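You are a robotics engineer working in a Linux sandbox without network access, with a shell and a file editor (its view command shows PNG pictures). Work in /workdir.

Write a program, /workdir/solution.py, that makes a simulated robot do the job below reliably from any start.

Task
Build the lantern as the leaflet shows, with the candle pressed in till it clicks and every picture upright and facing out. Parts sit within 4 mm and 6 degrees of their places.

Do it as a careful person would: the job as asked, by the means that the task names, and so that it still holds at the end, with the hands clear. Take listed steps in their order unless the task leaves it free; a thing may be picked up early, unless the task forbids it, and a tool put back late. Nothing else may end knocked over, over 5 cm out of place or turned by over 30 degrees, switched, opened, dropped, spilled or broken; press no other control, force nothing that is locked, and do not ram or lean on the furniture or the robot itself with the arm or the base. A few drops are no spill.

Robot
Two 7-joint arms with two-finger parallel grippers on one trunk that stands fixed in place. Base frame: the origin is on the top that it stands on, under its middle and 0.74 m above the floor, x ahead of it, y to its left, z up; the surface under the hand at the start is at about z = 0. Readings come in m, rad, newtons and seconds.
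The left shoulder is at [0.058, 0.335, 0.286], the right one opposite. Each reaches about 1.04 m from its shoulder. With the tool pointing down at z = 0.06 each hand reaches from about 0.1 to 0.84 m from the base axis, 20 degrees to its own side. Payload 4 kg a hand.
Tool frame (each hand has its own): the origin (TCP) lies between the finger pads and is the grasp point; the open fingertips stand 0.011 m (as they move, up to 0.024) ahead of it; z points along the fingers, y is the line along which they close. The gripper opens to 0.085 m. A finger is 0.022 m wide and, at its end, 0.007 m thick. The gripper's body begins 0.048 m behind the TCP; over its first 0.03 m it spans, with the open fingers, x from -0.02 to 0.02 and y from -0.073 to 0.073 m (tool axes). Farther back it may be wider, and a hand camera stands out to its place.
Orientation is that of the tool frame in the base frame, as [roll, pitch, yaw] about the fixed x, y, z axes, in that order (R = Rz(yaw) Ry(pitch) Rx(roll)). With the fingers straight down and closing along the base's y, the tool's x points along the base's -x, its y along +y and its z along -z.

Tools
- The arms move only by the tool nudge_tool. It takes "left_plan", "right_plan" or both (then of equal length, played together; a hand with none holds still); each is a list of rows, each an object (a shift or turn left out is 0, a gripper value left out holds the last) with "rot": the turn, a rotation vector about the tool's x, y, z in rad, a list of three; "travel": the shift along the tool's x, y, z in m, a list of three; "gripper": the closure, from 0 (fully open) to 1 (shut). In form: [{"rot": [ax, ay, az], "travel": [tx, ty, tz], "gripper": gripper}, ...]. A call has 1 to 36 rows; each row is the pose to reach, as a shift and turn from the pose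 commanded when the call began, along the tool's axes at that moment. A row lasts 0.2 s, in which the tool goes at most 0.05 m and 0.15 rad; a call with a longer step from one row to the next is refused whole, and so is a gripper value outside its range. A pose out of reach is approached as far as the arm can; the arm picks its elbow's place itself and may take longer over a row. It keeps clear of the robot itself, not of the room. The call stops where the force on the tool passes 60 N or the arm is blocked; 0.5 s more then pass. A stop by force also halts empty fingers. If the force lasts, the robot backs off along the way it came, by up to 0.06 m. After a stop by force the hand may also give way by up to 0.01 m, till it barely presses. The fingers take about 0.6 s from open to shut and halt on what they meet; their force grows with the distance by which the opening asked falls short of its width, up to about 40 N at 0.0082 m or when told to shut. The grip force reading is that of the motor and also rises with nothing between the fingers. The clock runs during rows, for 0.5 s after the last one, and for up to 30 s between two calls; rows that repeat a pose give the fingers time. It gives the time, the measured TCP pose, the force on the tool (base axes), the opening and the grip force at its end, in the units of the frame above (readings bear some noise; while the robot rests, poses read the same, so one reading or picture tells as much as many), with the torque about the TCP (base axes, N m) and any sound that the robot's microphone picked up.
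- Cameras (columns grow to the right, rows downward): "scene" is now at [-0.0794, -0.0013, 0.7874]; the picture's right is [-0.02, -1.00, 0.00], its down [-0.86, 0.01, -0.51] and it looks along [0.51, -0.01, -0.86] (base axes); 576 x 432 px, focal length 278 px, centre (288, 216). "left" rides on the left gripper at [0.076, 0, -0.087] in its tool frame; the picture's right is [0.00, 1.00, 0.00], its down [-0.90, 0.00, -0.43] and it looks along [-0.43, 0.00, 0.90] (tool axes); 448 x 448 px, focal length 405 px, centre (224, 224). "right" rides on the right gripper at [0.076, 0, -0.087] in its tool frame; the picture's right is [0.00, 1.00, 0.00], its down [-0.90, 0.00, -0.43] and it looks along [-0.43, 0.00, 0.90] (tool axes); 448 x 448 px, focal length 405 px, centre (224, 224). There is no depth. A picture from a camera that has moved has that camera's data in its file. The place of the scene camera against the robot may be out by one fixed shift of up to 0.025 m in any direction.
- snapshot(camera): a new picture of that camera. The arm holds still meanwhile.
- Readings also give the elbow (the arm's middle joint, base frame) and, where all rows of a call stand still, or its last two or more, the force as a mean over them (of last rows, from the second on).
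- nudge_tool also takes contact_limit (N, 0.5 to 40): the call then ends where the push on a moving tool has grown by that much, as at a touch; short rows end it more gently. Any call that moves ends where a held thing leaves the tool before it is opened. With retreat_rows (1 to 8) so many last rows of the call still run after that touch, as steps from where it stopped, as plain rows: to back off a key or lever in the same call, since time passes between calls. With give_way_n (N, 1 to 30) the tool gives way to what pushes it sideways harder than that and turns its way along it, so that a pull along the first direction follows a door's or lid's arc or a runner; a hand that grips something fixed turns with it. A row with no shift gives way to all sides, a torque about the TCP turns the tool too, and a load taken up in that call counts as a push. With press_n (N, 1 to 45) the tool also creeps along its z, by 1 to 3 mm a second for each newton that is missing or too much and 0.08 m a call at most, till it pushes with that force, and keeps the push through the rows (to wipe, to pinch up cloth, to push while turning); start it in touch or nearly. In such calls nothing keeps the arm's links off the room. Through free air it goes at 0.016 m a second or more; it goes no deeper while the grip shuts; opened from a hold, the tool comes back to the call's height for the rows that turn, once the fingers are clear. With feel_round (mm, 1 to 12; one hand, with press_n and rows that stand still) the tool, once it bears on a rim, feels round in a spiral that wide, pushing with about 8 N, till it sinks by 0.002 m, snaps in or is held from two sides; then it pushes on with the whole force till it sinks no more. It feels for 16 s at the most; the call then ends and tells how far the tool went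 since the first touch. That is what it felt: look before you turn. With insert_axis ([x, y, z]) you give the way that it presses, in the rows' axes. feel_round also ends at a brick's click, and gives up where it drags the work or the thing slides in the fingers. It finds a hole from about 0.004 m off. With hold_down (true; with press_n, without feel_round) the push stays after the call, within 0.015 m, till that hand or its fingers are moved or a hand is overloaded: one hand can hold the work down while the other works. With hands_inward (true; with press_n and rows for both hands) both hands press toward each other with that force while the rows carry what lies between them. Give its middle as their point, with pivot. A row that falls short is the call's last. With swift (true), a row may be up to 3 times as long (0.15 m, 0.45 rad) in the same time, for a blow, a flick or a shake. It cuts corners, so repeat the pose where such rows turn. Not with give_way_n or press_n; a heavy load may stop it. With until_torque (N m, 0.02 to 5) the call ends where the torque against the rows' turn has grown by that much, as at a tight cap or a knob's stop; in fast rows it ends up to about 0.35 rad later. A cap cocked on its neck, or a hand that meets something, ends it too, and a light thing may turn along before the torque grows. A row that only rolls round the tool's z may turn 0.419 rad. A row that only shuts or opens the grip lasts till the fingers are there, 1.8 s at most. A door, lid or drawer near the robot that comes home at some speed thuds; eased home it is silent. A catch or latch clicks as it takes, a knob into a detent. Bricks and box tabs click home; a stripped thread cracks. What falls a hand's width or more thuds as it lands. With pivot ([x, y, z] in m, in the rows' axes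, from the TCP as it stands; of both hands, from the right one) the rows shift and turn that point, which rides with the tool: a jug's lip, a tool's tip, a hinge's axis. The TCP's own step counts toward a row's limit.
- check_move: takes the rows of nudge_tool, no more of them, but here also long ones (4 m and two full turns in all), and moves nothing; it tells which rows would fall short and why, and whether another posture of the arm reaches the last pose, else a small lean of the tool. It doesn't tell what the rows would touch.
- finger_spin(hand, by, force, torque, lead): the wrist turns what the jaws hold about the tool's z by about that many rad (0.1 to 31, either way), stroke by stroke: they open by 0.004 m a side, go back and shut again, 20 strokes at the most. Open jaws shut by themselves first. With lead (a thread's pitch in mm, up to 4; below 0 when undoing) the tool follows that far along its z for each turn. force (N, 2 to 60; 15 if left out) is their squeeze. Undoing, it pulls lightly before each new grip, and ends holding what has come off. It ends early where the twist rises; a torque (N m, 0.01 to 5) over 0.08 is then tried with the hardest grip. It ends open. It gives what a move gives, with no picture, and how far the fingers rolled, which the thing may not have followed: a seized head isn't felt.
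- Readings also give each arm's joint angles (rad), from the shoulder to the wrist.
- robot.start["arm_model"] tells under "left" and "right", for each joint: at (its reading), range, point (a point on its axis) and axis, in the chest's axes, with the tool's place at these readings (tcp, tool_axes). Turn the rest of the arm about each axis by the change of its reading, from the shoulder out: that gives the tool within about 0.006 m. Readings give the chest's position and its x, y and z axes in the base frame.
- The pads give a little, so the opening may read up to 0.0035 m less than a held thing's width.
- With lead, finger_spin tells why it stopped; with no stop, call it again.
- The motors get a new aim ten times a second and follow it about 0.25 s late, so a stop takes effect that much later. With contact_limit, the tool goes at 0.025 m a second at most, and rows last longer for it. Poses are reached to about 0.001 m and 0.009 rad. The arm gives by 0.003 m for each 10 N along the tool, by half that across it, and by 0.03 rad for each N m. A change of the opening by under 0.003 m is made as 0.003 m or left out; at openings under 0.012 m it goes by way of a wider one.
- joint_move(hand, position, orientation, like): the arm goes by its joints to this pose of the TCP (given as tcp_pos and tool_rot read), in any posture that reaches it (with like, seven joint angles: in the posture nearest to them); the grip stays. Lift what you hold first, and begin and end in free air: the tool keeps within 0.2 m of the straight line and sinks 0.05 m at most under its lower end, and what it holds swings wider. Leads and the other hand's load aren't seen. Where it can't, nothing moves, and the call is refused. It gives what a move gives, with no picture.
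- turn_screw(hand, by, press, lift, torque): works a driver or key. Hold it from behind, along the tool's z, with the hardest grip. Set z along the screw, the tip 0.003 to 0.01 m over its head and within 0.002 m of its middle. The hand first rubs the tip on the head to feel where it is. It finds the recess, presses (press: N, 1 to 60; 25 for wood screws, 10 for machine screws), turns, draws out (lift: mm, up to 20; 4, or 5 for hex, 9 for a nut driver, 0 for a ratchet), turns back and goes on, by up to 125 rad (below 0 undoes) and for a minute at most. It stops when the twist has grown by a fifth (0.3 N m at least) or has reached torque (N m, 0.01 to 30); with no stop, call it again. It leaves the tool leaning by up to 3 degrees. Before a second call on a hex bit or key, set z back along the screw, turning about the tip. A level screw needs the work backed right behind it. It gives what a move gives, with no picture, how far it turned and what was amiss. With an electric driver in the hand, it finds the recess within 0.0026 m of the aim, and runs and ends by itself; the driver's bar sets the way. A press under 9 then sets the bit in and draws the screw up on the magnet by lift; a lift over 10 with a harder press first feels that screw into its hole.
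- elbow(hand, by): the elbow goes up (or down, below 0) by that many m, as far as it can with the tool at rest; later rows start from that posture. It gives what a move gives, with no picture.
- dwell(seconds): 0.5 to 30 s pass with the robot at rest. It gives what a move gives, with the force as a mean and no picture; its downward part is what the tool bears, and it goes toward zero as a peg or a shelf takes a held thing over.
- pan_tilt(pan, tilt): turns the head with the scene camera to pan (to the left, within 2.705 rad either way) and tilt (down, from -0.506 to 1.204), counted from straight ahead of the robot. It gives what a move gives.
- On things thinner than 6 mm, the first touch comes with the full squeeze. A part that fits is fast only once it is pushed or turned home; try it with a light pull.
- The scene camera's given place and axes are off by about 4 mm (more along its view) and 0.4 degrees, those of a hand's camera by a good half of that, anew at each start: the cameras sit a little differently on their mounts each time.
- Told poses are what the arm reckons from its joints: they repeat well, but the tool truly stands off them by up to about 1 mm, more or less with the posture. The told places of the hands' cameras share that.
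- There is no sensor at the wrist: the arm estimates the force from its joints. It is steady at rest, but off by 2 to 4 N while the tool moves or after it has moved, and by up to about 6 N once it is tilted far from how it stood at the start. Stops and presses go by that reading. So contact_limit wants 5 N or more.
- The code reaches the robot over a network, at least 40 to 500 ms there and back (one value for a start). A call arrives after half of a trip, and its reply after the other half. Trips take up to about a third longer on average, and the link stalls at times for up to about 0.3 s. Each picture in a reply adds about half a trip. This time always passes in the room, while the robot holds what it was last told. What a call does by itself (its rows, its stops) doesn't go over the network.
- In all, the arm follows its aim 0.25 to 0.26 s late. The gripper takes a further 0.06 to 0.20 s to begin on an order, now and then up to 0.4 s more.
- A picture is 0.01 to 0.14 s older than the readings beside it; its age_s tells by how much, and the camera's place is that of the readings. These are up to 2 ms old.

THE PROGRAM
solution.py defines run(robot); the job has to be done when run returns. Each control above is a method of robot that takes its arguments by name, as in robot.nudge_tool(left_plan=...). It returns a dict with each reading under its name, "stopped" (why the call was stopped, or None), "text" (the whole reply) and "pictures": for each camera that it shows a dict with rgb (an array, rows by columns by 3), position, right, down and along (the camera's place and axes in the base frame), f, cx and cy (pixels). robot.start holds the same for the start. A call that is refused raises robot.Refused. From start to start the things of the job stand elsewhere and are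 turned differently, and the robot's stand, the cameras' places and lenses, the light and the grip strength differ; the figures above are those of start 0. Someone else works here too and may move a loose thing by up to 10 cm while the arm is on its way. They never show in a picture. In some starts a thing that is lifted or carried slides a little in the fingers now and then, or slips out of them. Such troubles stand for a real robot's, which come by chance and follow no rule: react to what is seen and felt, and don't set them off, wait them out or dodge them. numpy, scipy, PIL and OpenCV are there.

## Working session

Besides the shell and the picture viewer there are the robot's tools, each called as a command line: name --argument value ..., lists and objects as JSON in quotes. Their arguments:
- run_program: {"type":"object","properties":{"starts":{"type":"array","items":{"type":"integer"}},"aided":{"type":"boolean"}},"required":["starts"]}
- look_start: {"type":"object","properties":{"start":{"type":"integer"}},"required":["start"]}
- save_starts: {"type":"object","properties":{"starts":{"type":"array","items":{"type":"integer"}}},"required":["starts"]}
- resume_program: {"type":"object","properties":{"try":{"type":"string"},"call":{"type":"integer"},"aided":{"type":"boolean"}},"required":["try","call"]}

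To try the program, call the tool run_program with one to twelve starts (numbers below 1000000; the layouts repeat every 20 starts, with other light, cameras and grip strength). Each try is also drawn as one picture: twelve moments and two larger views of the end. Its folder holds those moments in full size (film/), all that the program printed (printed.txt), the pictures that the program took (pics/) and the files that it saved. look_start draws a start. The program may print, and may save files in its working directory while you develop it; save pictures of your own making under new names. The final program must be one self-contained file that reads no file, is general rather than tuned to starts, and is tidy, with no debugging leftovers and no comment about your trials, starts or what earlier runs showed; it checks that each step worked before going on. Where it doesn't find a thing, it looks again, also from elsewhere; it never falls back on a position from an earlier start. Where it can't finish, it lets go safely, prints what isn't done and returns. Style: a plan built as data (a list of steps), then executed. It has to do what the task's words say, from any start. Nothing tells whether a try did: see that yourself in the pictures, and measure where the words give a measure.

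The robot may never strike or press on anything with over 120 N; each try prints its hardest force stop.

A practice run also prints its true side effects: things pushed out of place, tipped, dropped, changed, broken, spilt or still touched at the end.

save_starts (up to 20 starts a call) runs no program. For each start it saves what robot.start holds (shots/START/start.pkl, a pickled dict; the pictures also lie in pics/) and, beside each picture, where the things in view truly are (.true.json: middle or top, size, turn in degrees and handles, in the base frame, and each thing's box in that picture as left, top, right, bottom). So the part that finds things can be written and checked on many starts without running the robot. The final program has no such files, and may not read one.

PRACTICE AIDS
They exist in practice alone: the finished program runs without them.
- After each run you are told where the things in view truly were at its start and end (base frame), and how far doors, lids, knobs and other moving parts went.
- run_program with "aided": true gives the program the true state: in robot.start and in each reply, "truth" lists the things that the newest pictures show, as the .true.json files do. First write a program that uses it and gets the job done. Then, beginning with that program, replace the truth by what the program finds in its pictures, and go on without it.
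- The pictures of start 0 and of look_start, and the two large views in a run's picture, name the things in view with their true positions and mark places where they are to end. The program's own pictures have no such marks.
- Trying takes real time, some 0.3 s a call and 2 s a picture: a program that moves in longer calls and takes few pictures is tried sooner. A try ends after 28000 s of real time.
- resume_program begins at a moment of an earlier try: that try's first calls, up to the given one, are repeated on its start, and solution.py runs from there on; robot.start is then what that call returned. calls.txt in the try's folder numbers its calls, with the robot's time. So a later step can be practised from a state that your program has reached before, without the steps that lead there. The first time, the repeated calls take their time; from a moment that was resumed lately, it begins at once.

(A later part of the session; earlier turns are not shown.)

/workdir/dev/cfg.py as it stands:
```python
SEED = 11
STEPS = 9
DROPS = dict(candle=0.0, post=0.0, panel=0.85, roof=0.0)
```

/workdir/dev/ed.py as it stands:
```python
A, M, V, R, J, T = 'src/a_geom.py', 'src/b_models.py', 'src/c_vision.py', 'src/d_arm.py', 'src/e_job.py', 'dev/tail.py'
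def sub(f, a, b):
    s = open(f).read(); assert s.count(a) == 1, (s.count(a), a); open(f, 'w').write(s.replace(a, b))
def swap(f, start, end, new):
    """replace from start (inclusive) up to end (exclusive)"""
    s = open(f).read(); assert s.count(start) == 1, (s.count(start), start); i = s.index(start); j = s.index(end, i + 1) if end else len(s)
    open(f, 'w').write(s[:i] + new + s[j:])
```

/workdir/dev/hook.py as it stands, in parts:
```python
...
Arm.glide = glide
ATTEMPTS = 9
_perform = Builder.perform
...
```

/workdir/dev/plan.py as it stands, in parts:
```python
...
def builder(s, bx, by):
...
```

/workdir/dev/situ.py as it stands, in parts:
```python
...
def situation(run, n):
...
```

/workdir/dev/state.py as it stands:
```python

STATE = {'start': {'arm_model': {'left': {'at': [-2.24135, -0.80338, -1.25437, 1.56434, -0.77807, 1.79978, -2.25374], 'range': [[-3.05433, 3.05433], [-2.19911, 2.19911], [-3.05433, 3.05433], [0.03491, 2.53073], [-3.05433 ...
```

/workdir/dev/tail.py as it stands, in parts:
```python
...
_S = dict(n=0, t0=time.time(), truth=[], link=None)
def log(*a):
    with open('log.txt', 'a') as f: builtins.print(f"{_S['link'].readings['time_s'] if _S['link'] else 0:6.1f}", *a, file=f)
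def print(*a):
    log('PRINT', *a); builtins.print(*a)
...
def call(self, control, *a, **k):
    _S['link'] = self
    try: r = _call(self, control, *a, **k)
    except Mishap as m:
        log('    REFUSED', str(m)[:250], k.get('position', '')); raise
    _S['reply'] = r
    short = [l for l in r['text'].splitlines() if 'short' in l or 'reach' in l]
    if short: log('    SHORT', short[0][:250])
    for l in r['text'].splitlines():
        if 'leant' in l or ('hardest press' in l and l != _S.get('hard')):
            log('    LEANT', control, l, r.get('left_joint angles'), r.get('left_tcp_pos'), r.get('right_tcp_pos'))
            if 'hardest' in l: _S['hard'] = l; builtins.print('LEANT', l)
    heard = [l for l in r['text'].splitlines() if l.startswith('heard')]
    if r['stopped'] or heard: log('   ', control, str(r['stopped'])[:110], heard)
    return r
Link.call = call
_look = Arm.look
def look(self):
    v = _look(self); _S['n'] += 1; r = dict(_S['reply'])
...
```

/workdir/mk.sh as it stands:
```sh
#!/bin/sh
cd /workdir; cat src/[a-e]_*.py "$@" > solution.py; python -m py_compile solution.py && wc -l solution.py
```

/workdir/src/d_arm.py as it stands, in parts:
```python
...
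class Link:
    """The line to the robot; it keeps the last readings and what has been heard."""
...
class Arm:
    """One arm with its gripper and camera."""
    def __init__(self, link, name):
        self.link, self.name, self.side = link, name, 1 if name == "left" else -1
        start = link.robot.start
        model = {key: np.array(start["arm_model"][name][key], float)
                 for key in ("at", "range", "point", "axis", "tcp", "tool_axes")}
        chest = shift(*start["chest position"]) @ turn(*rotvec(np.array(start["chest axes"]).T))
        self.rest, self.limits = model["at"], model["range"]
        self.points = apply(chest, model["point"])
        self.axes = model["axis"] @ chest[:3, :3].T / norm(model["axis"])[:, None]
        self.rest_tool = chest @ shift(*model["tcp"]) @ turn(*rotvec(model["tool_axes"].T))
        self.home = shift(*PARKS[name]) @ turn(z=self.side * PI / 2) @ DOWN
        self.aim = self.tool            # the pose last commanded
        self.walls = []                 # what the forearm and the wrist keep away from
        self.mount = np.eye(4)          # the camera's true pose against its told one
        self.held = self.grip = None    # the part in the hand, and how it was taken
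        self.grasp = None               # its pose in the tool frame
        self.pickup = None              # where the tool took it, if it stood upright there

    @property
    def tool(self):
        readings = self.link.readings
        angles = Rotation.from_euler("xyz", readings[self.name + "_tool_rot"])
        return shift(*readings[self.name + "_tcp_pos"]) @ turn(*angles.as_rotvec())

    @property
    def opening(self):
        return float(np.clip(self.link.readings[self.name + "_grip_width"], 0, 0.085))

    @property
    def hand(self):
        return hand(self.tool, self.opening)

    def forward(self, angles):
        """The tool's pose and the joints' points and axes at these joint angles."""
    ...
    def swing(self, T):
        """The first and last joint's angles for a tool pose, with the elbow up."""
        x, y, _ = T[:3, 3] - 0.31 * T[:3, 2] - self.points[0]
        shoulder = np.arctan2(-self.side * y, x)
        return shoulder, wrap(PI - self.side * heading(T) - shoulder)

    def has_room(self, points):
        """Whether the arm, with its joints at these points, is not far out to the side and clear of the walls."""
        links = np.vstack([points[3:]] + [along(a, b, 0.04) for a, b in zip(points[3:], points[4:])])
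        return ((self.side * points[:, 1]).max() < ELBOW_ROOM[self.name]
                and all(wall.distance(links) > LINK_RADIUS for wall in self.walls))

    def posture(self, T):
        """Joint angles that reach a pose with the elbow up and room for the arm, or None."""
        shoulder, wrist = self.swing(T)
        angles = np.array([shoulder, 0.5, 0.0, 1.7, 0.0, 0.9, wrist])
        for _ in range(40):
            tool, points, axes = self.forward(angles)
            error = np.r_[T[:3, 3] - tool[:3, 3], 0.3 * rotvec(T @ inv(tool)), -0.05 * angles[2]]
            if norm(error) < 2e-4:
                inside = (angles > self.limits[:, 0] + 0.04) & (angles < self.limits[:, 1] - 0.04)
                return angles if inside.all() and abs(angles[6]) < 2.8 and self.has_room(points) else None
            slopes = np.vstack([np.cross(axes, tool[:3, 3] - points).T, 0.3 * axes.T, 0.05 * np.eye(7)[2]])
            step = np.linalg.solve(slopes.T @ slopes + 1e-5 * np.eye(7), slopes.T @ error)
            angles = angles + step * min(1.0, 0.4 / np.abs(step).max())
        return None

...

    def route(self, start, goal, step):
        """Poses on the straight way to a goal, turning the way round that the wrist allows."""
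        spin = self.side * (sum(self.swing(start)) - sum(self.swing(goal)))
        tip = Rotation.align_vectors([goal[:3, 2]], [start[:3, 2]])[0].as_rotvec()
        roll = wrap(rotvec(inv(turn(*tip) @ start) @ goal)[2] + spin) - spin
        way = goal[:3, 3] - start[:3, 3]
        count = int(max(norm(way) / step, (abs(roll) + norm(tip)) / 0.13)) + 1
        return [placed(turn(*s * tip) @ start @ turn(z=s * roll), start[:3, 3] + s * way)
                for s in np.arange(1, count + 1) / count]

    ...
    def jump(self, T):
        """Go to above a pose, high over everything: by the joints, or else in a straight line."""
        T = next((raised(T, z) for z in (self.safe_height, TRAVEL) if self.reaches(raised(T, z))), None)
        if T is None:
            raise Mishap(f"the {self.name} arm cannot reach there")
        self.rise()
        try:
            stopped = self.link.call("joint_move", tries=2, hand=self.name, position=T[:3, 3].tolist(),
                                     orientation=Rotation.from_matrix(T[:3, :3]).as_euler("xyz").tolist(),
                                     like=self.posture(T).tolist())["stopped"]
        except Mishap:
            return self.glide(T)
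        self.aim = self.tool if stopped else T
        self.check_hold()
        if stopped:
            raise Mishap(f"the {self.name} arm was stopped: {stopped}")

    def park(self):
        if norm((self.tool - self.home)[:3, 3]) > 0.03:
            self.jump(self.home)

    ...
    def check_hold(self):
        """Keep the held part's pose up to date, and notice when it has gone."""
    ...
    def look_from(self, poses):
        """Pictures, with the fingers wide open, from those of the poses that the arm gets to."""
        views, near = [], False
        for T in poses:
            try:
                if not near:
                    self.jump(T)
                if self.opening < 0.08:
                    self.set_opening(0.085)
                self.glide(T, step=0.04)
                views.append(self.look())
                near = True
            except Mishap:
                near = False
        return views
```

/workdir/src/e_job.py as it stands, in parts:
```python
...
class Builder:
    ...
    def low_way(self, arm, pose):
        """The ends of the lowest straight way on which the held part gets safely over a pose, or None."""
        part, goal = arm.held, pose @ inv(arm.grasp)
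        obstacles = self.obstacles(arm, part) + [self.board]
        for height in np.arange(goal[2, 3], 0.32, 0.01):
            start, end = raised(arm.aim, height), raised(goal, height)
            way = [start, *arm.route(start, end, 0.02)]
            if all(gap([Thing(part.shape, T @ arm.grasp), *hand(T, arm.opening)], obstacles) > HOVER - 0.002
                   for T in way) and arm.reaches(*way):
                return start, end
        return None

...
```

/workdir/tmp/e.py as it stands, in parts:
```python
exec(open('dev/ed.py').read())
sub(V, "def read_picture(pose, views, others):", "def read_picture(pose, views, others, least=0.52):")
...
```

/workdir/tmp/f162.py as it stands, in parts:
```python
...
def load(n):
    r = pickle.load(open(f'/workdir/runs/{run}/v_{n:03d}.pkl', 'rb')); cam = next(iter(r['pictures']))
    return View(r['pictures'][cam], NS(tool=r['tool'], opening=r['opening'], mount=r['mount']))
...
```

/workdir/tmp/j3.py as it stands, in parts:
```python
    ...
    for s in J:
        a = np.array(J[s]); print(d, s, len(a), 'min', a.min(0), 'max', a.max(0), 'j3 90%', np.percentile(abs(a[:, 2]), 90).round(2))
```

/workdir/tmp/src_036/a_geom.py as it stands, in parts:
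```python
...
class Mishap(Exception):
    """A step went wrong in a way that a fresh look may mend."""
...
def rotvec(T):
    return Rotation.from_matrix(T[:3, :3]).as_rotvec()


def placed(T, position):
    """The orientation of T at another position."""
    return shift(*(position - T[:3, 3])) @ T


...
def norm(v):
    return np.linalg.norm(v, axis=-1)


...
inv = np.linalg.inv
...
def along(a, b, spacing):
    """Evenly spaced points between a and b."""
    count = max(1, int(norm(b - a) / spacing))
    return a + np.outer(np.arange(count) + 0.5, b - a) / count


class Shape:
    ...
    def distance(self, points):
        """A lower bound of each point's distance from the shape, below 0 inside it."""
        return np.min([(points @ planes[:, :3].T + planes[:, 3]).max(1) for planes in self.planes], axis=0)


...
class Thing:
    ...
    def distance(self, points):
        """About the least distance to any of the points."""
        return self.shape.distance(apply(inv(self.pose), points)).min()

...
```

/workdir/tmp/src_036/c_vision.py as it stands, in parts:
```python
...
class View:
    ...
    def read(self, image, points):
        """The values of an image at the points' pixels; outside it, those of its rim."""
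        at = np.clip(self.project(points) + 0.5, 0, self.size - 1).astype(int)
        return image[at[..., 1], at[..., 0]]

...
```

```bash
cd /workdir && cp -r src tmp/src_041 && python - <<'EOF'
exec(open('dev/ed.py').read())
sub(R, '''    @property
    def hand(self):
''', '''    @property
    def angles(self):
        return np.array(self.link.readings[self.name + "_joint angles"])

    @property
    def hand(self):
''')
swap(R, '    def posture(self, T):', '    def route(self', '''    def posture(self, T, like=None):
        """Joint angles that reach a pose with room for the arm, like the given ones or with the elbow up; or None."""
        if like is None:
            shoulder, wrist = self.swing(T)
            like = np.array([shoulder, 0.5, 0.0, 1.7, 0.0, 0.9, wrist])
        angles = like
        for _ in range(40):
            tool, points, axes = self.forward(angles)
            error = np.r_[T[:3, 3] - tool[:3, 3], 0.3 * rotvec(T @ inv(tool)), 0.05 * (like - angles)[2]]
            if norm(error) < 2e-4:
                inside = (angles > self.limits[:, 0] + 0.04) & (angles < self.limits[:, 1] - 0.04)
                return angles if inside.all() and abs(angles[6]) < 2.8 and self.has_room(points) else None
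            slopes = np.vstack([np.cross(axes, tool[:3, 3] - points).T, 0.3 * axes.T, 0.05 * np.eye(7)[2]])
            step = np.linalg.solve(slopes.T @ slopes + 1e-5 * np.eye(7), slopes.T @ error)
            angles = angles + step * min(1.0, 0.4 / np.abs(step).max())
        return None

    def reaches(self, *poses):
        return all(self.posture(T) is not None for T in poses)

    def can_follow(self, poses):
        """Whether the joints, from where they are, get through the poses smoothly and with the wrist bent."""
        angles = self.angles
        for T in poses:
            last, angles = angles, self.posture(T, angles)
            if angles is None or np.abs(angles - last).max() > 0.4 or abs(angles[5]) < 0.15:
                return False
        return True

''')
EOF
cat > dev/t_elbow.py <<'EOF'

def run(robot):
    robot.start.update(STATE0)
    link = Link(robot); arm = Arm(link, 'left')
    def show(tag, r): print(tag, np.round(arm.angles, 2), r['left_elbow'], r['left_tcp_pos'], r['stopped'], [l for l in r['text'].splitlines() if 'leant' in l or 'elbow' in l and 'left_' not in l and 'right_' not in l])
    show('start', link.readings)
    print('planned', arm.posture(arm.tool))
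    for k in range(2):
        show('elbow', link.call('elbow', hand='left', by=0.3))
    try: arm.park()
    except Mishap as m: print(m)
    show('parked', link.readings)
EOF
python - <<'EOF'
import pickle
s = pickle.load(open('/workdir/shots/0/start.pkl','rb'))
open('/workdir/dev/state0.py','w').write('\nSTATE0 = ' + repr({k: s[k] for k in ('arm_model','chest position','chest axes')}).replace('array','np.array') + '\n')
EOF
./mk.sh dev/state0.py dev/t_elbow.py
```

```text
1690 solution.py
```

resume_program --try "041_start160" --call 251 --aided true

```text
start 160: the program ran to its end; ended at 635 s after 3 calls; force stops 0; side effects: lantern panel1 is still touched; picture: runs/042_start160/film.png
truly, at the start (base frame, m): grooved post middle [0.275, 0.225, 0.062], turned -90.0 degrees; grooved post middle [0.275, 0.3, 0.062], turned -90.0 degrees; grooved post middle [0.395, 0.225, 0.062], turned -90.0 degrees; grooved post middle [0.395, 0.3, 0.062], turned -90.0 degrees; picture panel middle [0.266, -0.2, 0.052], turned -90.0 degrees; picture panel middle [0.266, -0.325, 0.052], turned -90.0 degrees; picture panel middle [0.396, -0.2, 0.052], turned -90.0 degrees; picture panel middle [0.396, -0.325, 0.052], turned -90.0 degrees; lantern roof middle [0.415, 0.12, 0.042], turned -90.0 degrees; electric candle middle [0.26, 0.1, 0.035], turned -90.0 degrees; lantern leaflet middle [0.633, -0.043, 0.133], turned -89.0 degrees; lantern base middle [0.335, -0.04, 0.025], turned -90.0 degrees; lantern kit board middle [0.345, -0.04, 0.013], turned -90.0 degrees
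truly, at the end (base frame, m): grooved post middle [0.377, -0.082, 0.07], turned 90.0 degrees; grooved post middle [0.377, 0.002, 0.07], turned -180.0 degrees; grooved post middle [0.293, -0.082, 0.07], turned -90.0 degrees; grooved post middle [0.293, 0.002, 0.07], turned 180.0 degrees; picture panel middle [0.368, -0.153, 0.226], turned 20.0 degrees; picture panel middle [0.267, -0.325, 0.052], turned -90.0 degrees; picture panel middle [0.377, -0.039, 0.078], turned 90.0 degrees; picture panel middle [0.397, -0.325, 0.052], turned -90.0 degrees; lantern roof middle [0.415, 0.12, 0.042], turned -90.0 degrees; electric candle middle [0.335, -0.04, 0.061], turned -46.0 degrees; lantern base middle [0.335, -0.04, 0.025], turned -90.0 degrees; lantern kit board middle [0.345, -0.04, 0.013], turned -90.0 degrees; lantern leaflet middle [0.633, -0.043, 0.133], turned -89.0 degrees
start [ 3.06 -1.09  0.97  2.41  1.78  1.52 -3.06] [0.431, 0.352, 0.483] [0.3231, -0.0463, 0.3062] None []
planned [ 9.42029953e-01 -3.96618682e-02 -4.45221569e-06  2.39173096e+00
  1.39140551e-01 -1.67050916e-01 -1.64025561e+00]
elbow [ 3.06 -1.09  0.97  2.41  1.78  1.52 -3.06] [0.43, 0.3519, 0.484] [0.3233, -0.0461, 0.3067] None []
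elbow [ 3.06 -1.09  0.97  2.41  1.78  1.52 -3.06] [0.431, 0.3521, 0.484] [0.3233, -0.0461, 0.3067] None []
the left arm was stopped: stopped (left hand): the arm was blocked (forearm on something outside); the commanded pose is now the measured one
parked [ 2.86 -1.    0.9   2.37  1.64  1.49 -2.73] [0.3989, 0.4201, 0.518] [0.3637, 0.0087, 0.33] stopped (left hand): the arm was blocked (forearm on something outside); the commanded pose is now the measured one ['the left forearm leant on something, up to 40 N']
```

```bash
cd /workdir && python - <<'EOF'
exec(open('dev/ed.py').read())
sub(R, '''                if not near:
                    self.jump(T)
''', '''                if not (near and self.can_follow(self.route(self.aim, T, 0.04))):
                    self.jump(T)
''')
sub(J, '''                   for T in way) and arm.reaches(*way):
''', '''                   for T in way) and arm.can_follow(arm.route(arm.aim, start, 0.02) + way):
''')
sub(T, '''    heard = [l for l in r['text'].splitlines() if l.startswith('heard')]
''', '''    for s in ('left', 'right'):
        q = r.get(s + '_joint angles')
        if q is not None:
            if abs(q[2]) > 0.35 and abs(q[2] - _S.get(s + 'q3', 0)) > 0.15: log('    DRIFT', s, control, sys._getframe(3).f_code.co_name, np.round(q, 2), r[s + '_tcp_pos']); _S[s + 'q3'] = q[2]
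            elif abs(q[2]) <= 0.35: _S[s + 'q3'] = 0
    heard = [l for l in r['text'].splitlines() if l.startswith('heard')]
''')
sub(T, '''_look = Arm.look
''', '''_cf = Arm.can_follow
def can_follow(self, poses):
    r = _cf(self, poses)
    if not r: log('    NOFOLLOW', self.name, sys._getframe(1).f_code.co_name, np.round(self.angles, 2), 'to', self.posture(poses[-1]), self.reaches(*poses))
    return r
Arm.can_follow = can_follow
_look = Arm.look
''')
EOF
cat > tmp/j160b.py <<'EOF'
exec(open('/workdir/dev/situ.py').read().split("if __name__ == '__main__':\n  for run")[0])
run = '041_start160'
b, L = situation(run, '058'); arm = b.arms[1]; prev = None
for n in ('060', '061', '062'):
    r = pickle.load(open(f'/workdir/runs/{run}/v_{n}.pkl', 'rb'))
    T = r['tool']
    if prev is not None:
        b.link.readings['left_joint angles'] = arm.posture(prev); t = time.time()
        print(n, arm.can_follow(arm.route(prev, T, 0.04)), time.time() - t)
    prev = T
EOF
python tmp/j160b.py; python dev/plan.py
```

```text
061 False 0.03888869285583496
062 False 0.004265546798706055
0.345 -0.04 7 can(0.26,0.10) l 0.00 1.6>2.4 | pos(0.27,0.23) l 0.00 3.1>3.1 | pos(0.39,0.23) l 0.00 3.1>-0.0 | pos(0.27,0.30) l 0.12 3.1>1.6 | pos(0.39,0.30) l 0.00 3.1>1.6 | pan(0.39,-0.20) r 0.03 -1.6>1.6 | pan(0.26,-0.20) r 0.03 -1.6>3.1 | pan(0.39,-0.33) r 0.03 -1.6>-0.0 | pan(0.26,-0.33) r 0.40 1.6>1.6 | roo(0.41,0.12) l 0.00 3.1>1.6
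0.345 0.01 6 can(0.26,0.15) l 0.00 3.1>2.4 | pos(0.27,0.28) l 0.12 3.1>3.1 | pos(0.39,0.28) l 0.00 3.1>-0.0 | pos(0.27,0.35) l 0.12 3.1>1.6 | pos(0.39,0.35) l 0.00 3.1>1.6 | pan(0.39,-0.15) r 0.03 -1.6>1.6 | pan(0.26,-0.15) r 0.03 -1.6>3.1 | pan(0.39,-0.28) r 0.03 -1.6>-0.0 | pan(0.26,-0.28) r 0.12 -1.6>-1.6 | roo(0.41,0.17) l 0.00 3.1>1.6
0.345 -0.14 5 can(0.26,0.00) l 0.00 1.6>2.4 | pos(0.27,0.12) l 0.00 3.1>3.1 | pos(0.39,0.12) l 0.00 3.1>-0.0 | pos(0.27,0.20) l 0.00 3.1>1.6 | pos(0.39,0.20) l 0.00 3.1>1.6 | pan(0.39,-0.30) r 0.03 -1.6>1.6 | pan(0.26,-0.30) r 0.25 1.6>0.0 | pan(0.39,-0.43) r 0.03 1.6>-3.1 | pan(0.26,-0.43) r 0.03 -1.6>-1.6 | roo(0.41,0.02) l 0.00 3.1>1.6
0.345 -0.09 5 can(0.26,0.05) l 0.00 1.6>2.4 | pos(0.27,0.18) l 0.00 3.1>3.1 | pos(0.39,0.18) l 0.00 3.1>-0.0 | pos(0.27,0.25) l 0.00 3.1>1.6 | pos(0.39,0.25) l 0.00 3.1>1.6 | pan(0.39,-0.25) r 0.03 -1.6>1.6 | pan(0.26,-0.25) r 0.03 -1.6>3.1 | pan(0.39,-0.38) r 0.03 1.6>-3.1 | pan(0.26,-0.38) r 0.12 1.6>1.6 | roo(0.41,0.07) l 0.00 3.1>1.6
0.295 -0.04 11 can(0.21,0.10) l 0.00 1.6>2.4 | pos(0.22,0.23) l 0.12 3.1>3.1 | pos(0.34,0.23) l 0.00 3.1>-0.0 | pos(0.22,0.30) l 0.25 3.1>1.6 | pos(0.34,0.30) l 0.00 3.1>1.6 | pan(0.34,-0.20) r 0.03 -1.6>1.6 | pan(0.21,-0.20) l 0.03 1.6>-0.0 | pan(0.34,-0.33) r 0.03 -1.6>-0.0 | pan(0.21,-0.33) l 0.12 1.6>1.6 | roo(0.36,0.12) l 0.00 3.1>1.6
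```

```bash
cd /workdir && cat > tmp/sweep.py <<'EOF'
exec(open('/workdir/dev/plan.py').read().split("if __name__")[0])
b = builder(0, .345, -.04); arm = b.arms[1]
q = np.array([3.06, -1.09, 0.97, 2.41, 1.78, 1.52, -3.06])
def clear(q0, q1):
    out = []
    for a in np.linspace(q0, q1, 20):
        T, p, _ = arm.forward(a)
        links = np.vstack([p[3:]] + [along(u, v, 0.04) for u, v in zip(p[3:], p[4:])])
        out.append((arm.walls[0].distance(links), T[2, 3], p[:, 1].max()))
    out = np.array(out); return out[:, 0].min(), out[:, 1].min(), out[:, 2].max()
print(arm.forward(q)[1])
for pos in ((0.38, 0.26, 0.3), (0.32, -0.05, 0.3), (0.3, 0.1, 0.4), (0.25, 0.2, 0.4), (0.45, 0.0, 0.4)):
    T = placed(arm.home, np.array(pos)); g = arm.posture(T)
    print(pos, g, None if g is None else np.array(clear(q, g)), arm.posture(T, q * 0.95))
for s in range(20):
    import os
    if os.path.exists(f'/workdir/shots/{s}/start.pkl'):
        st = pickle.load(open(f'/workdir/shots/{s}/start.pkl', 'rb')); print(s, st['left_joint angles'], st['right_joint angles'])
EOF
python tmp/sweep.py
```

```text
[[0.06  0.33  0.158]
 [0.06  0.325 0.286]
 [0.247 0.334 0.383]
 [0.43  0.352 0.485]
 [0.263 0.227 0.488]
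 [0.18  0.162 0.487]
 [0.259 0.049 0.391]]
(0.38, 0.26, 0.3) [0.211 0.067 0.    1.814 0.    1.26  1.36 ] [0.005 0.3   0.559] None
(0.32, -0.05, 0.3) [0.968 0.373 0.    1.416 0.    1.352 0.603] [0.038 0.3   0.49 ] None
(0.3, 0.1, 0.4) [0.76  0.043 0.    1.518 0.    1.581 0.811] [0.016 0.309 0.534] None
(0.25, 0.2, 0.4) [ 0.594 -0.201  0.     1.736  0.     1.607  0.977] [-0.     0.309  0.573] None
(0.45, 0.0, 0.4) [0.7   0.499 0.    0.899 0.    1.744 0.871] [0.036 0.309 0.495] None
0 [-0.295, 0.426, -0.726, 1.552, 0.291, 1.276, 2.67] [-0.007, 0.382, -0.693, 1.527, 0.25, 1.323, 2.431]
1 [-2.241, -0.803, -1.255, 1.564, -0.778, 1.799, -2.253] [0.152, 0.429, -0.541, 1.555, 0.232, 1.222, 2.41]
2 [-0.41, 0.229, -0.852, 1.758, 0.182, 1.237, 2.653] [-0.033, 0.349, -0.716, 1.44, 0.229, 1.436, 2.461]
3 [0.302, 0.599, -0.387, 0.99, 0.215, 1.587, 2.519] [1.97, -0.541, 1.175, 1.737, 0.496, 1.625, 2.316]
4 [-0.159, 0.272, -0.665, 1.7, 0.178, 1.229, 2.594] [-0.005, 0.361, -0.635, 1.595, 0.222, 1.26, 2.473]
5 [-0.103, 0.267, -0.672, 1.473, 0.166, 1.459, 2.573] [-0.079, 0.326, -0.724, 1.478, 0.216, 1.417, 2.491]
6 [-0.058, 0.337, -0.665, 1.602, 0.215, 1.276, 2.498] [-0.635, 0.567, -1.339, 1.454, 0.55, 1.545, 2.463]
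7 [0.147, 0.29, -0.415, 1.47, 0.117, 1.407, 2.576] [-0.497, 0.499, -1.1, 1.454, 0.445, 1.456, 2.539]
8 [-0.054, 0.271, -0.583, 1.599, 0.152, 1.319, 2.592] [-0.188, 0.316, -0.787, 1.6, 0.229, 1.321, 2.51]
9 [-0.117, 0.248, -0.625, 1.595, 0.147, 1.346, 2.615] [-0.394, 0.576, -1.061, 1.492, 0.508, 1.368, 2.442]
10 [0.037, 0.374, -0.6, 1.595, 0.22, 1.241, 2.466] [-0.195, 0.319, -0.794, 1.614, 0.234, 1.307, 2.506]
11 [-0.227, 0.49, -0.754, 1.501, 0.342, 1.285, 2.576] [0.016, 0.346, -0.635, 1.494, 0.206, 1.372, 2.478]
12 [-0.007, 0.251, -0.545, 1.471, 0.129, 1.454, 2.604] [-0.466, 0.318, -1.1, 1.546, 0.283, 1.452, 2.494]
13 [-0.173, 0.3, -0.703, 1.719, 0.208, 1.199, 2.557] [0.37, 0.178, -0.335, 1.541, 0.059, 1.431, 2.433]
14 [0.016, 0.382, -0.653, 1.562, 0.241, 1.278, 2.438] [-0.36, 0.545, -0.967, 1.52, 0.457, 1.316, 2.487]
15 [-0.595, 0.377, -1.243, 1.695, 0.367, 1.337, 2.428] [0.04, 0.37, -0.637, 1.484, 0.22, 1.36, 2.45]
16 [-0.674, 0.386, -1.311, 1.731, 0.387, 1.325, 2.424] [0.459, 0.206, -0.262, 1.531, 0.054, 1.414, 2.416]
17 [-0.375, 0.394, -0.813, 1.471, 0.288, 1.4, 2.693] [-0.34, 0.538, -0.983, 1.445, 0.449, 1.393, 2.489]
18 [-0.403, 0.129, -0.724, 1.744, 0.091, 1.304, 2.8] [-0.377, 0.579, -1.08, 1.447, 0.513, 1.415, 2.435]
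19 [-1.901, -0.782, -1.25, 1.772, -0.735, 1.648, -2.442] [0.251, 0.367, -0.405, 1.384, 0.143, 1.419, 2.487]
```

```bash
cd /workdir && python - <<'EOF'
exec(open('dev/ed.py').read())
sub(R, '''        self.pickup = None              # where the tool took it, if it stood upright there
''', '''        self.pickup = None              # where the tool took it, if it stood upright there
        self.stops = 0                  # how many moves by the joints have been stopped in a row
''')
sub(R, '''        if T is None:
            raise Mishap(f"the {self.name} arm cannot reach there")
''', '''        if T is None or self.stops > 2:
            raise Mishap(f"the {self.name} arm cannot get there")
''')
sub(R, '''        self.aim = self.tool if stopped else T
        self.check_hold()
        if stopped:
            raise Mishap(f"the {self.name} arm was stopped: {stopped}")
''', '''        self.aim, self.stops = (self.tool, self.stops + 1) if stopped else (T, 0)
        self.check_hold()
        if stopped:
            raise Mishap(f"the {self.name} arm was stopped: {stopped}")
''')
open('dev/cfg.py', 'w').write('SEED = 12\nSTEPS = 10\nDROPS = dict(candle=0.25, post=0.1, panel=0.4, roof=0.3)\n')
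EOF
sed -i 's/^ATTEMPTS = 9$/ATTEMPTS = 12/' dev/hook.py; ./mk.sh dev/tail.py dev/cfg.py dev/hook.py
```

```text
1820 solution.py
```

run_program --starts '[164,165,166,167]' --aided true

```text
start 164: the program ran to its end; ended at 1487 s after 478 calls; force stops 0; side effects: none; picture: runs/043_start164/film.png
truly, at the start (base frame, m): grooved post middle [0.225, 0.225, 0.062], turned -90.0 degrees; grooved post middle [0.225, 0.3, 0.062], turned -90.0 degrees; grooved post middle [0.345, 0.225, 0.062], turned -90.0 degrees; grooved post middle [0.345, 0.3, 0.062], turned -90.0 degrees; picture panel middle [0.216, -0.2, 0.052], turned -90.0 degrees; picture panel middle [0.216, -0.325, 0.052], turned -90.0 degrees; picture panel middle [0.346, -0.2, 0.052], turned -90.0 degrees; picture panel middle [0.346, -0.325, 0.052], turned -90.0 degrees; lantern roof middle [0.365, 0.12, 0.042], turned -90.0 degrees; electric candle middle [0.21, 0.1, 0.035], turned -90.0 degrees; lantern leaflet middle [0.581, -0.07, 0.133], turned -92.0 degrees; lantern base middle [0.285, -0.04, 0.025], turned -90.0 degrees; lantern kit board middle [0.295, -0.04, 0.013], turned -90.0 degrees
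truly, at the end (base frame, m): grooved post middle [0.243, -0.082, 0.07], turned -90.0 degrees; grooved post middle [0.243, 0.002, 0.07], turned -180.0 degrees; picture panel middle [0.088, -0.031, 0.002], turned 8.0 degrees; picture panel middle [0.215, -0.325, 0.052], turned -90.0 degrees; picture panel middle [0.345, -0.325, 0.052], turned -90.0 degrees; lantern roof middle [0.365, 0.12, 0.042], turned -90.0 degrees; electric candle middle [0.285, -0.04, 0.061], turned -37.0 degrees; lantern base middle [0.285, -0.04, 0.025], turned -90.0 degrees; lantern kit board middle [0.295, -0.04, 0.013], turned -90.0 degrees; lantern leaflet middle [0.581, -0.07, 0.133], turned -92.0 degrees
back panel: the panel slipped out of the right hand.
left panel: the panel slipped out of the left hand.
left panel: no hand could get at the panel.
left panel: no hand could get at the panel.
left panel: no hand could get at the panel.
left panel: the fingers missed the panel.
left panel: no hand could get at the panel.
                          ^^^^^^^^^^^^^^^^^^^^^^^^^^^^^^^^^^^
TimeoutError: step too long

start 165: the program ran to its end; ended at 1136 s after 327 calls; force stops 0; side effects: none; picture: runs/043_start165/film.png
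truly, at the start (base frame, m): grooved post middle [0.225, 0.225, 0.062], turned -90.0 degrees; grooved post middle [0.225, 0.3, 0.062], turned -90.0 degrees; grooved post middle [0.345, 0.225, 0.062], turned -90.0 degrees; grooved post middle [0.345, 0.3, 0.062], turned -90.0 degrees; picture panel middle [0.216, -0.2, 0.052], turned -90.0 degrees; picture panel middle [0.217, -0.325, 0.052], turned -90.0 degrees; picture panel middle [0.346, -0.2, 0.052], turned -90.0 degrees; picture panel middle [0.347, -0.325, 0.052], turned -90.0 degrees; lantern roof middle [0.365, 0.12, 0.042], turned -90.0 degrees; electric candle middle [0.21, 0.1, 0.035], turned -90.0 degrees; lantern leaflet middle [0.559, -0.097, 0.133], turned -90.0 degrees; lantern base middle [0.285, -0.04, 0.025], turned -90.0 degrees; lantern kit board middle [0.295, -0.04, 0.013], turned -90.0 degrees
truly, at the end (base frame, m): grooved post middle [0.327, -0.082, 0.07], turned 90.0 degrees; grooved post middle [0.225, 0.3, 0.062], turned -90.0 degrees; grooved post middle [0.243, -0.082, 0.07], turned -90.0 degrees; grooved post middle [0.347, 0.034, 0.016], turned -93.0 degrees; picture panel middle [0.217, -0.2, 0.052], turned -90.0 degrees; picture panel middle [0.217, -0.325, 0.052], turned -90.0 degrees; picture panel middle [0.347, -0.2, 0.052], turned -90.0 degrees; picture panel middle [0.347, -0.325, 0.052], turned -90.0 degrees; lantern roof middle [0.365, 0.12, 0.042], turned -90.0 degrees; electric candle middle [0.285, -0.04, 0.061], turned -37.0 degrees; lantern base middle [0.285, -0.04, 0.025], turned -90.0 degrees; lantern kit board middle [0.295, -0.04, 0.013], turned -90.0 degrees; lantern leaflet middle [0.559, -0.097, 0.133], turned -90.0 degrees
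front right post: the post slipped out of the left hand.
front left post: the post slipped out of the left hand.
front left post: no hand could get at the post.
front left post: no hand could get at the post.
front left post: no hand could get at the post.
front left post: no hand could get at the post.
front left post: no hand could get at the post.
front left post: no hand could get at the post.
                          ^^^^^^^^^^^^^^^^^^^^^^^^^^^^^^^^^^^
TimeoutError: step too long

start 166: the program ran to its end; ended at 1043 s after 263 calls; force stops 0; side effects: none; picture: runs/043_start166/film.png
truly, at the start (base frame, m): grooved post middle [0.275, 0.175, 0.062], turned -90.0 degrees; grooved post middle [0.275, 0.25, 0.062], turned -90.0 degrees; grooved post middle [0.395, 0.175, 0.062], turned -90.0 degrees; grooved post middle [0.395, 0.25, 0.062], turned -90.0 degrees; picture panel middle [0.267, -0.25, 0.052], turned -90.0 degrees; picture panel middle [0.267, -0.375, 0.052], turned -90.0 degrees; picture panel middle [0.397, -0.25, 0.052], turned -90.0 degrees; picture panel middle [0.397, -0.375, 0.052], turned -90.0 degrees; lantern roof middle [0.415, 0.07, 0.042], turned -90.0 degrees; electric candle middle [0.26, 0.05, 0.035], turned -90.0 degrees; lantern leaflet middle [0.627, -0.153, 0.133], turned -93.0 degrees; lantern base middle [0.335, -0.09, 0.025], turned -90.0 degrees; lantern kit board middle [0.345, -0.09, 0.013], turned -90.0 degrees
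truly, at the end (base frame, m): grooved post middle [0.275, 0.175, 0.062], turned -90.0 degrees; grooved post middle [0.275, 0.25, 0.062], turned -90.0 degrees; grooved post middle [0.379, 0.012, 0.016], turned 178.0 degrees; grooved post middle [0.395, 0.25, 0.062], turned -90.0 degrees; picture panel middle [0.267, -0.25, 0.052], turned -90.0 degrees; picture panel middle [0.267, -0.375, 0.052], turned -90.0 degrees; picture panel middle [0.397, -0.25, 0.052], turned -90.0 degrees; picture panel middle [0.397, -0.375, 0.052], turned -90.0 degrees; lantern roof middle [0.414, 0.081, 0.042], turned -90.0 degrees; electric candle middle [0.335, -0.09, 0.061], turned -45.0 degrees; lantern base middle [0.335, -0.09, 0.025], turned -90.0 degrees; lantern kit board middle [0.345, -0.09, 0.013], turned -90.0 degrees; lantern leaflet middle [0.627, -0.153, 0.133], turned -93.0 degrees
front right post: the post slipped out of the left hand.
front right post: no hand could get at the post.
front right post: no hand could get at the post.
front right post: no hand could get at the post.
front right post: no hand could get at the post.
front right post: no hand could get at the post.
front right post: no hand could get at the post.
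front right post: no hand could get at the post.
                          ^^^^^^^^^^^^^^^^^^^^^^^^^^^^^^^^^^^
TimeoutError: step too long

start 167: the program ran to its end; ended at 1098 s after 489 calls; force stops 0; side effects: none; picture: runs/043_start167/film.png
truly, at the start (base frame, m): grooved post middle [0.275, 0.175, 0.062], turned -90.0 degrees; grooved post middle [0.275, 0.25, 0.062], turned -90.0 degrees; grooved post middle [0.395, 0.175, 0.062], turned -90.0 degrees; grooved post middle [0.395, 0.25, 0.062], turned -90.0 degrees; picture panel middle [0.267, -0.25, 0.052], turned -90.0 degrees; picture panel middle [0.267, -0.375, 0.052], turned -90.0 degrees; picture panel middle [0.397, -0.25, 0.052], turned -90.0 degrees; picture panel middle [0.397, -0.375, 0.052], turned -90.0 degrees; lantern roof middle [0.415, 0.07, 0.042], turned -90.0 degrees; electric candle middle [0.26, 0.05, 0.035], turned -90.0 degrees; lantern leaflet middle [0.635, -0.18, 0.133], turned -90.0 degrees; lantern base middle [0.335, -0.09, 0.025], turned -90.0 degrees; lantern kit board middle [0.345, -0.09, 0.013], turned -90.0 degrees
truly, at the end (base frame, m): grooved post middle [0.293, -0.132, 0.07], turned 179.0 degrees; grooved post middle [0.293, -0.048, 0.07], turned -180.0 degrees; picture panel middle [0.293, -0.09, 0.078], turned -90.0 degrees; lantern roof middle [0.336, -0.089, 0.15], turned -180.0 degrees
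candle: the candle slipped out of the left hand.
front right post: the post slipped out of the left hand.
back panel: the panel slipped out of the right hand.
The lantern is built.
```

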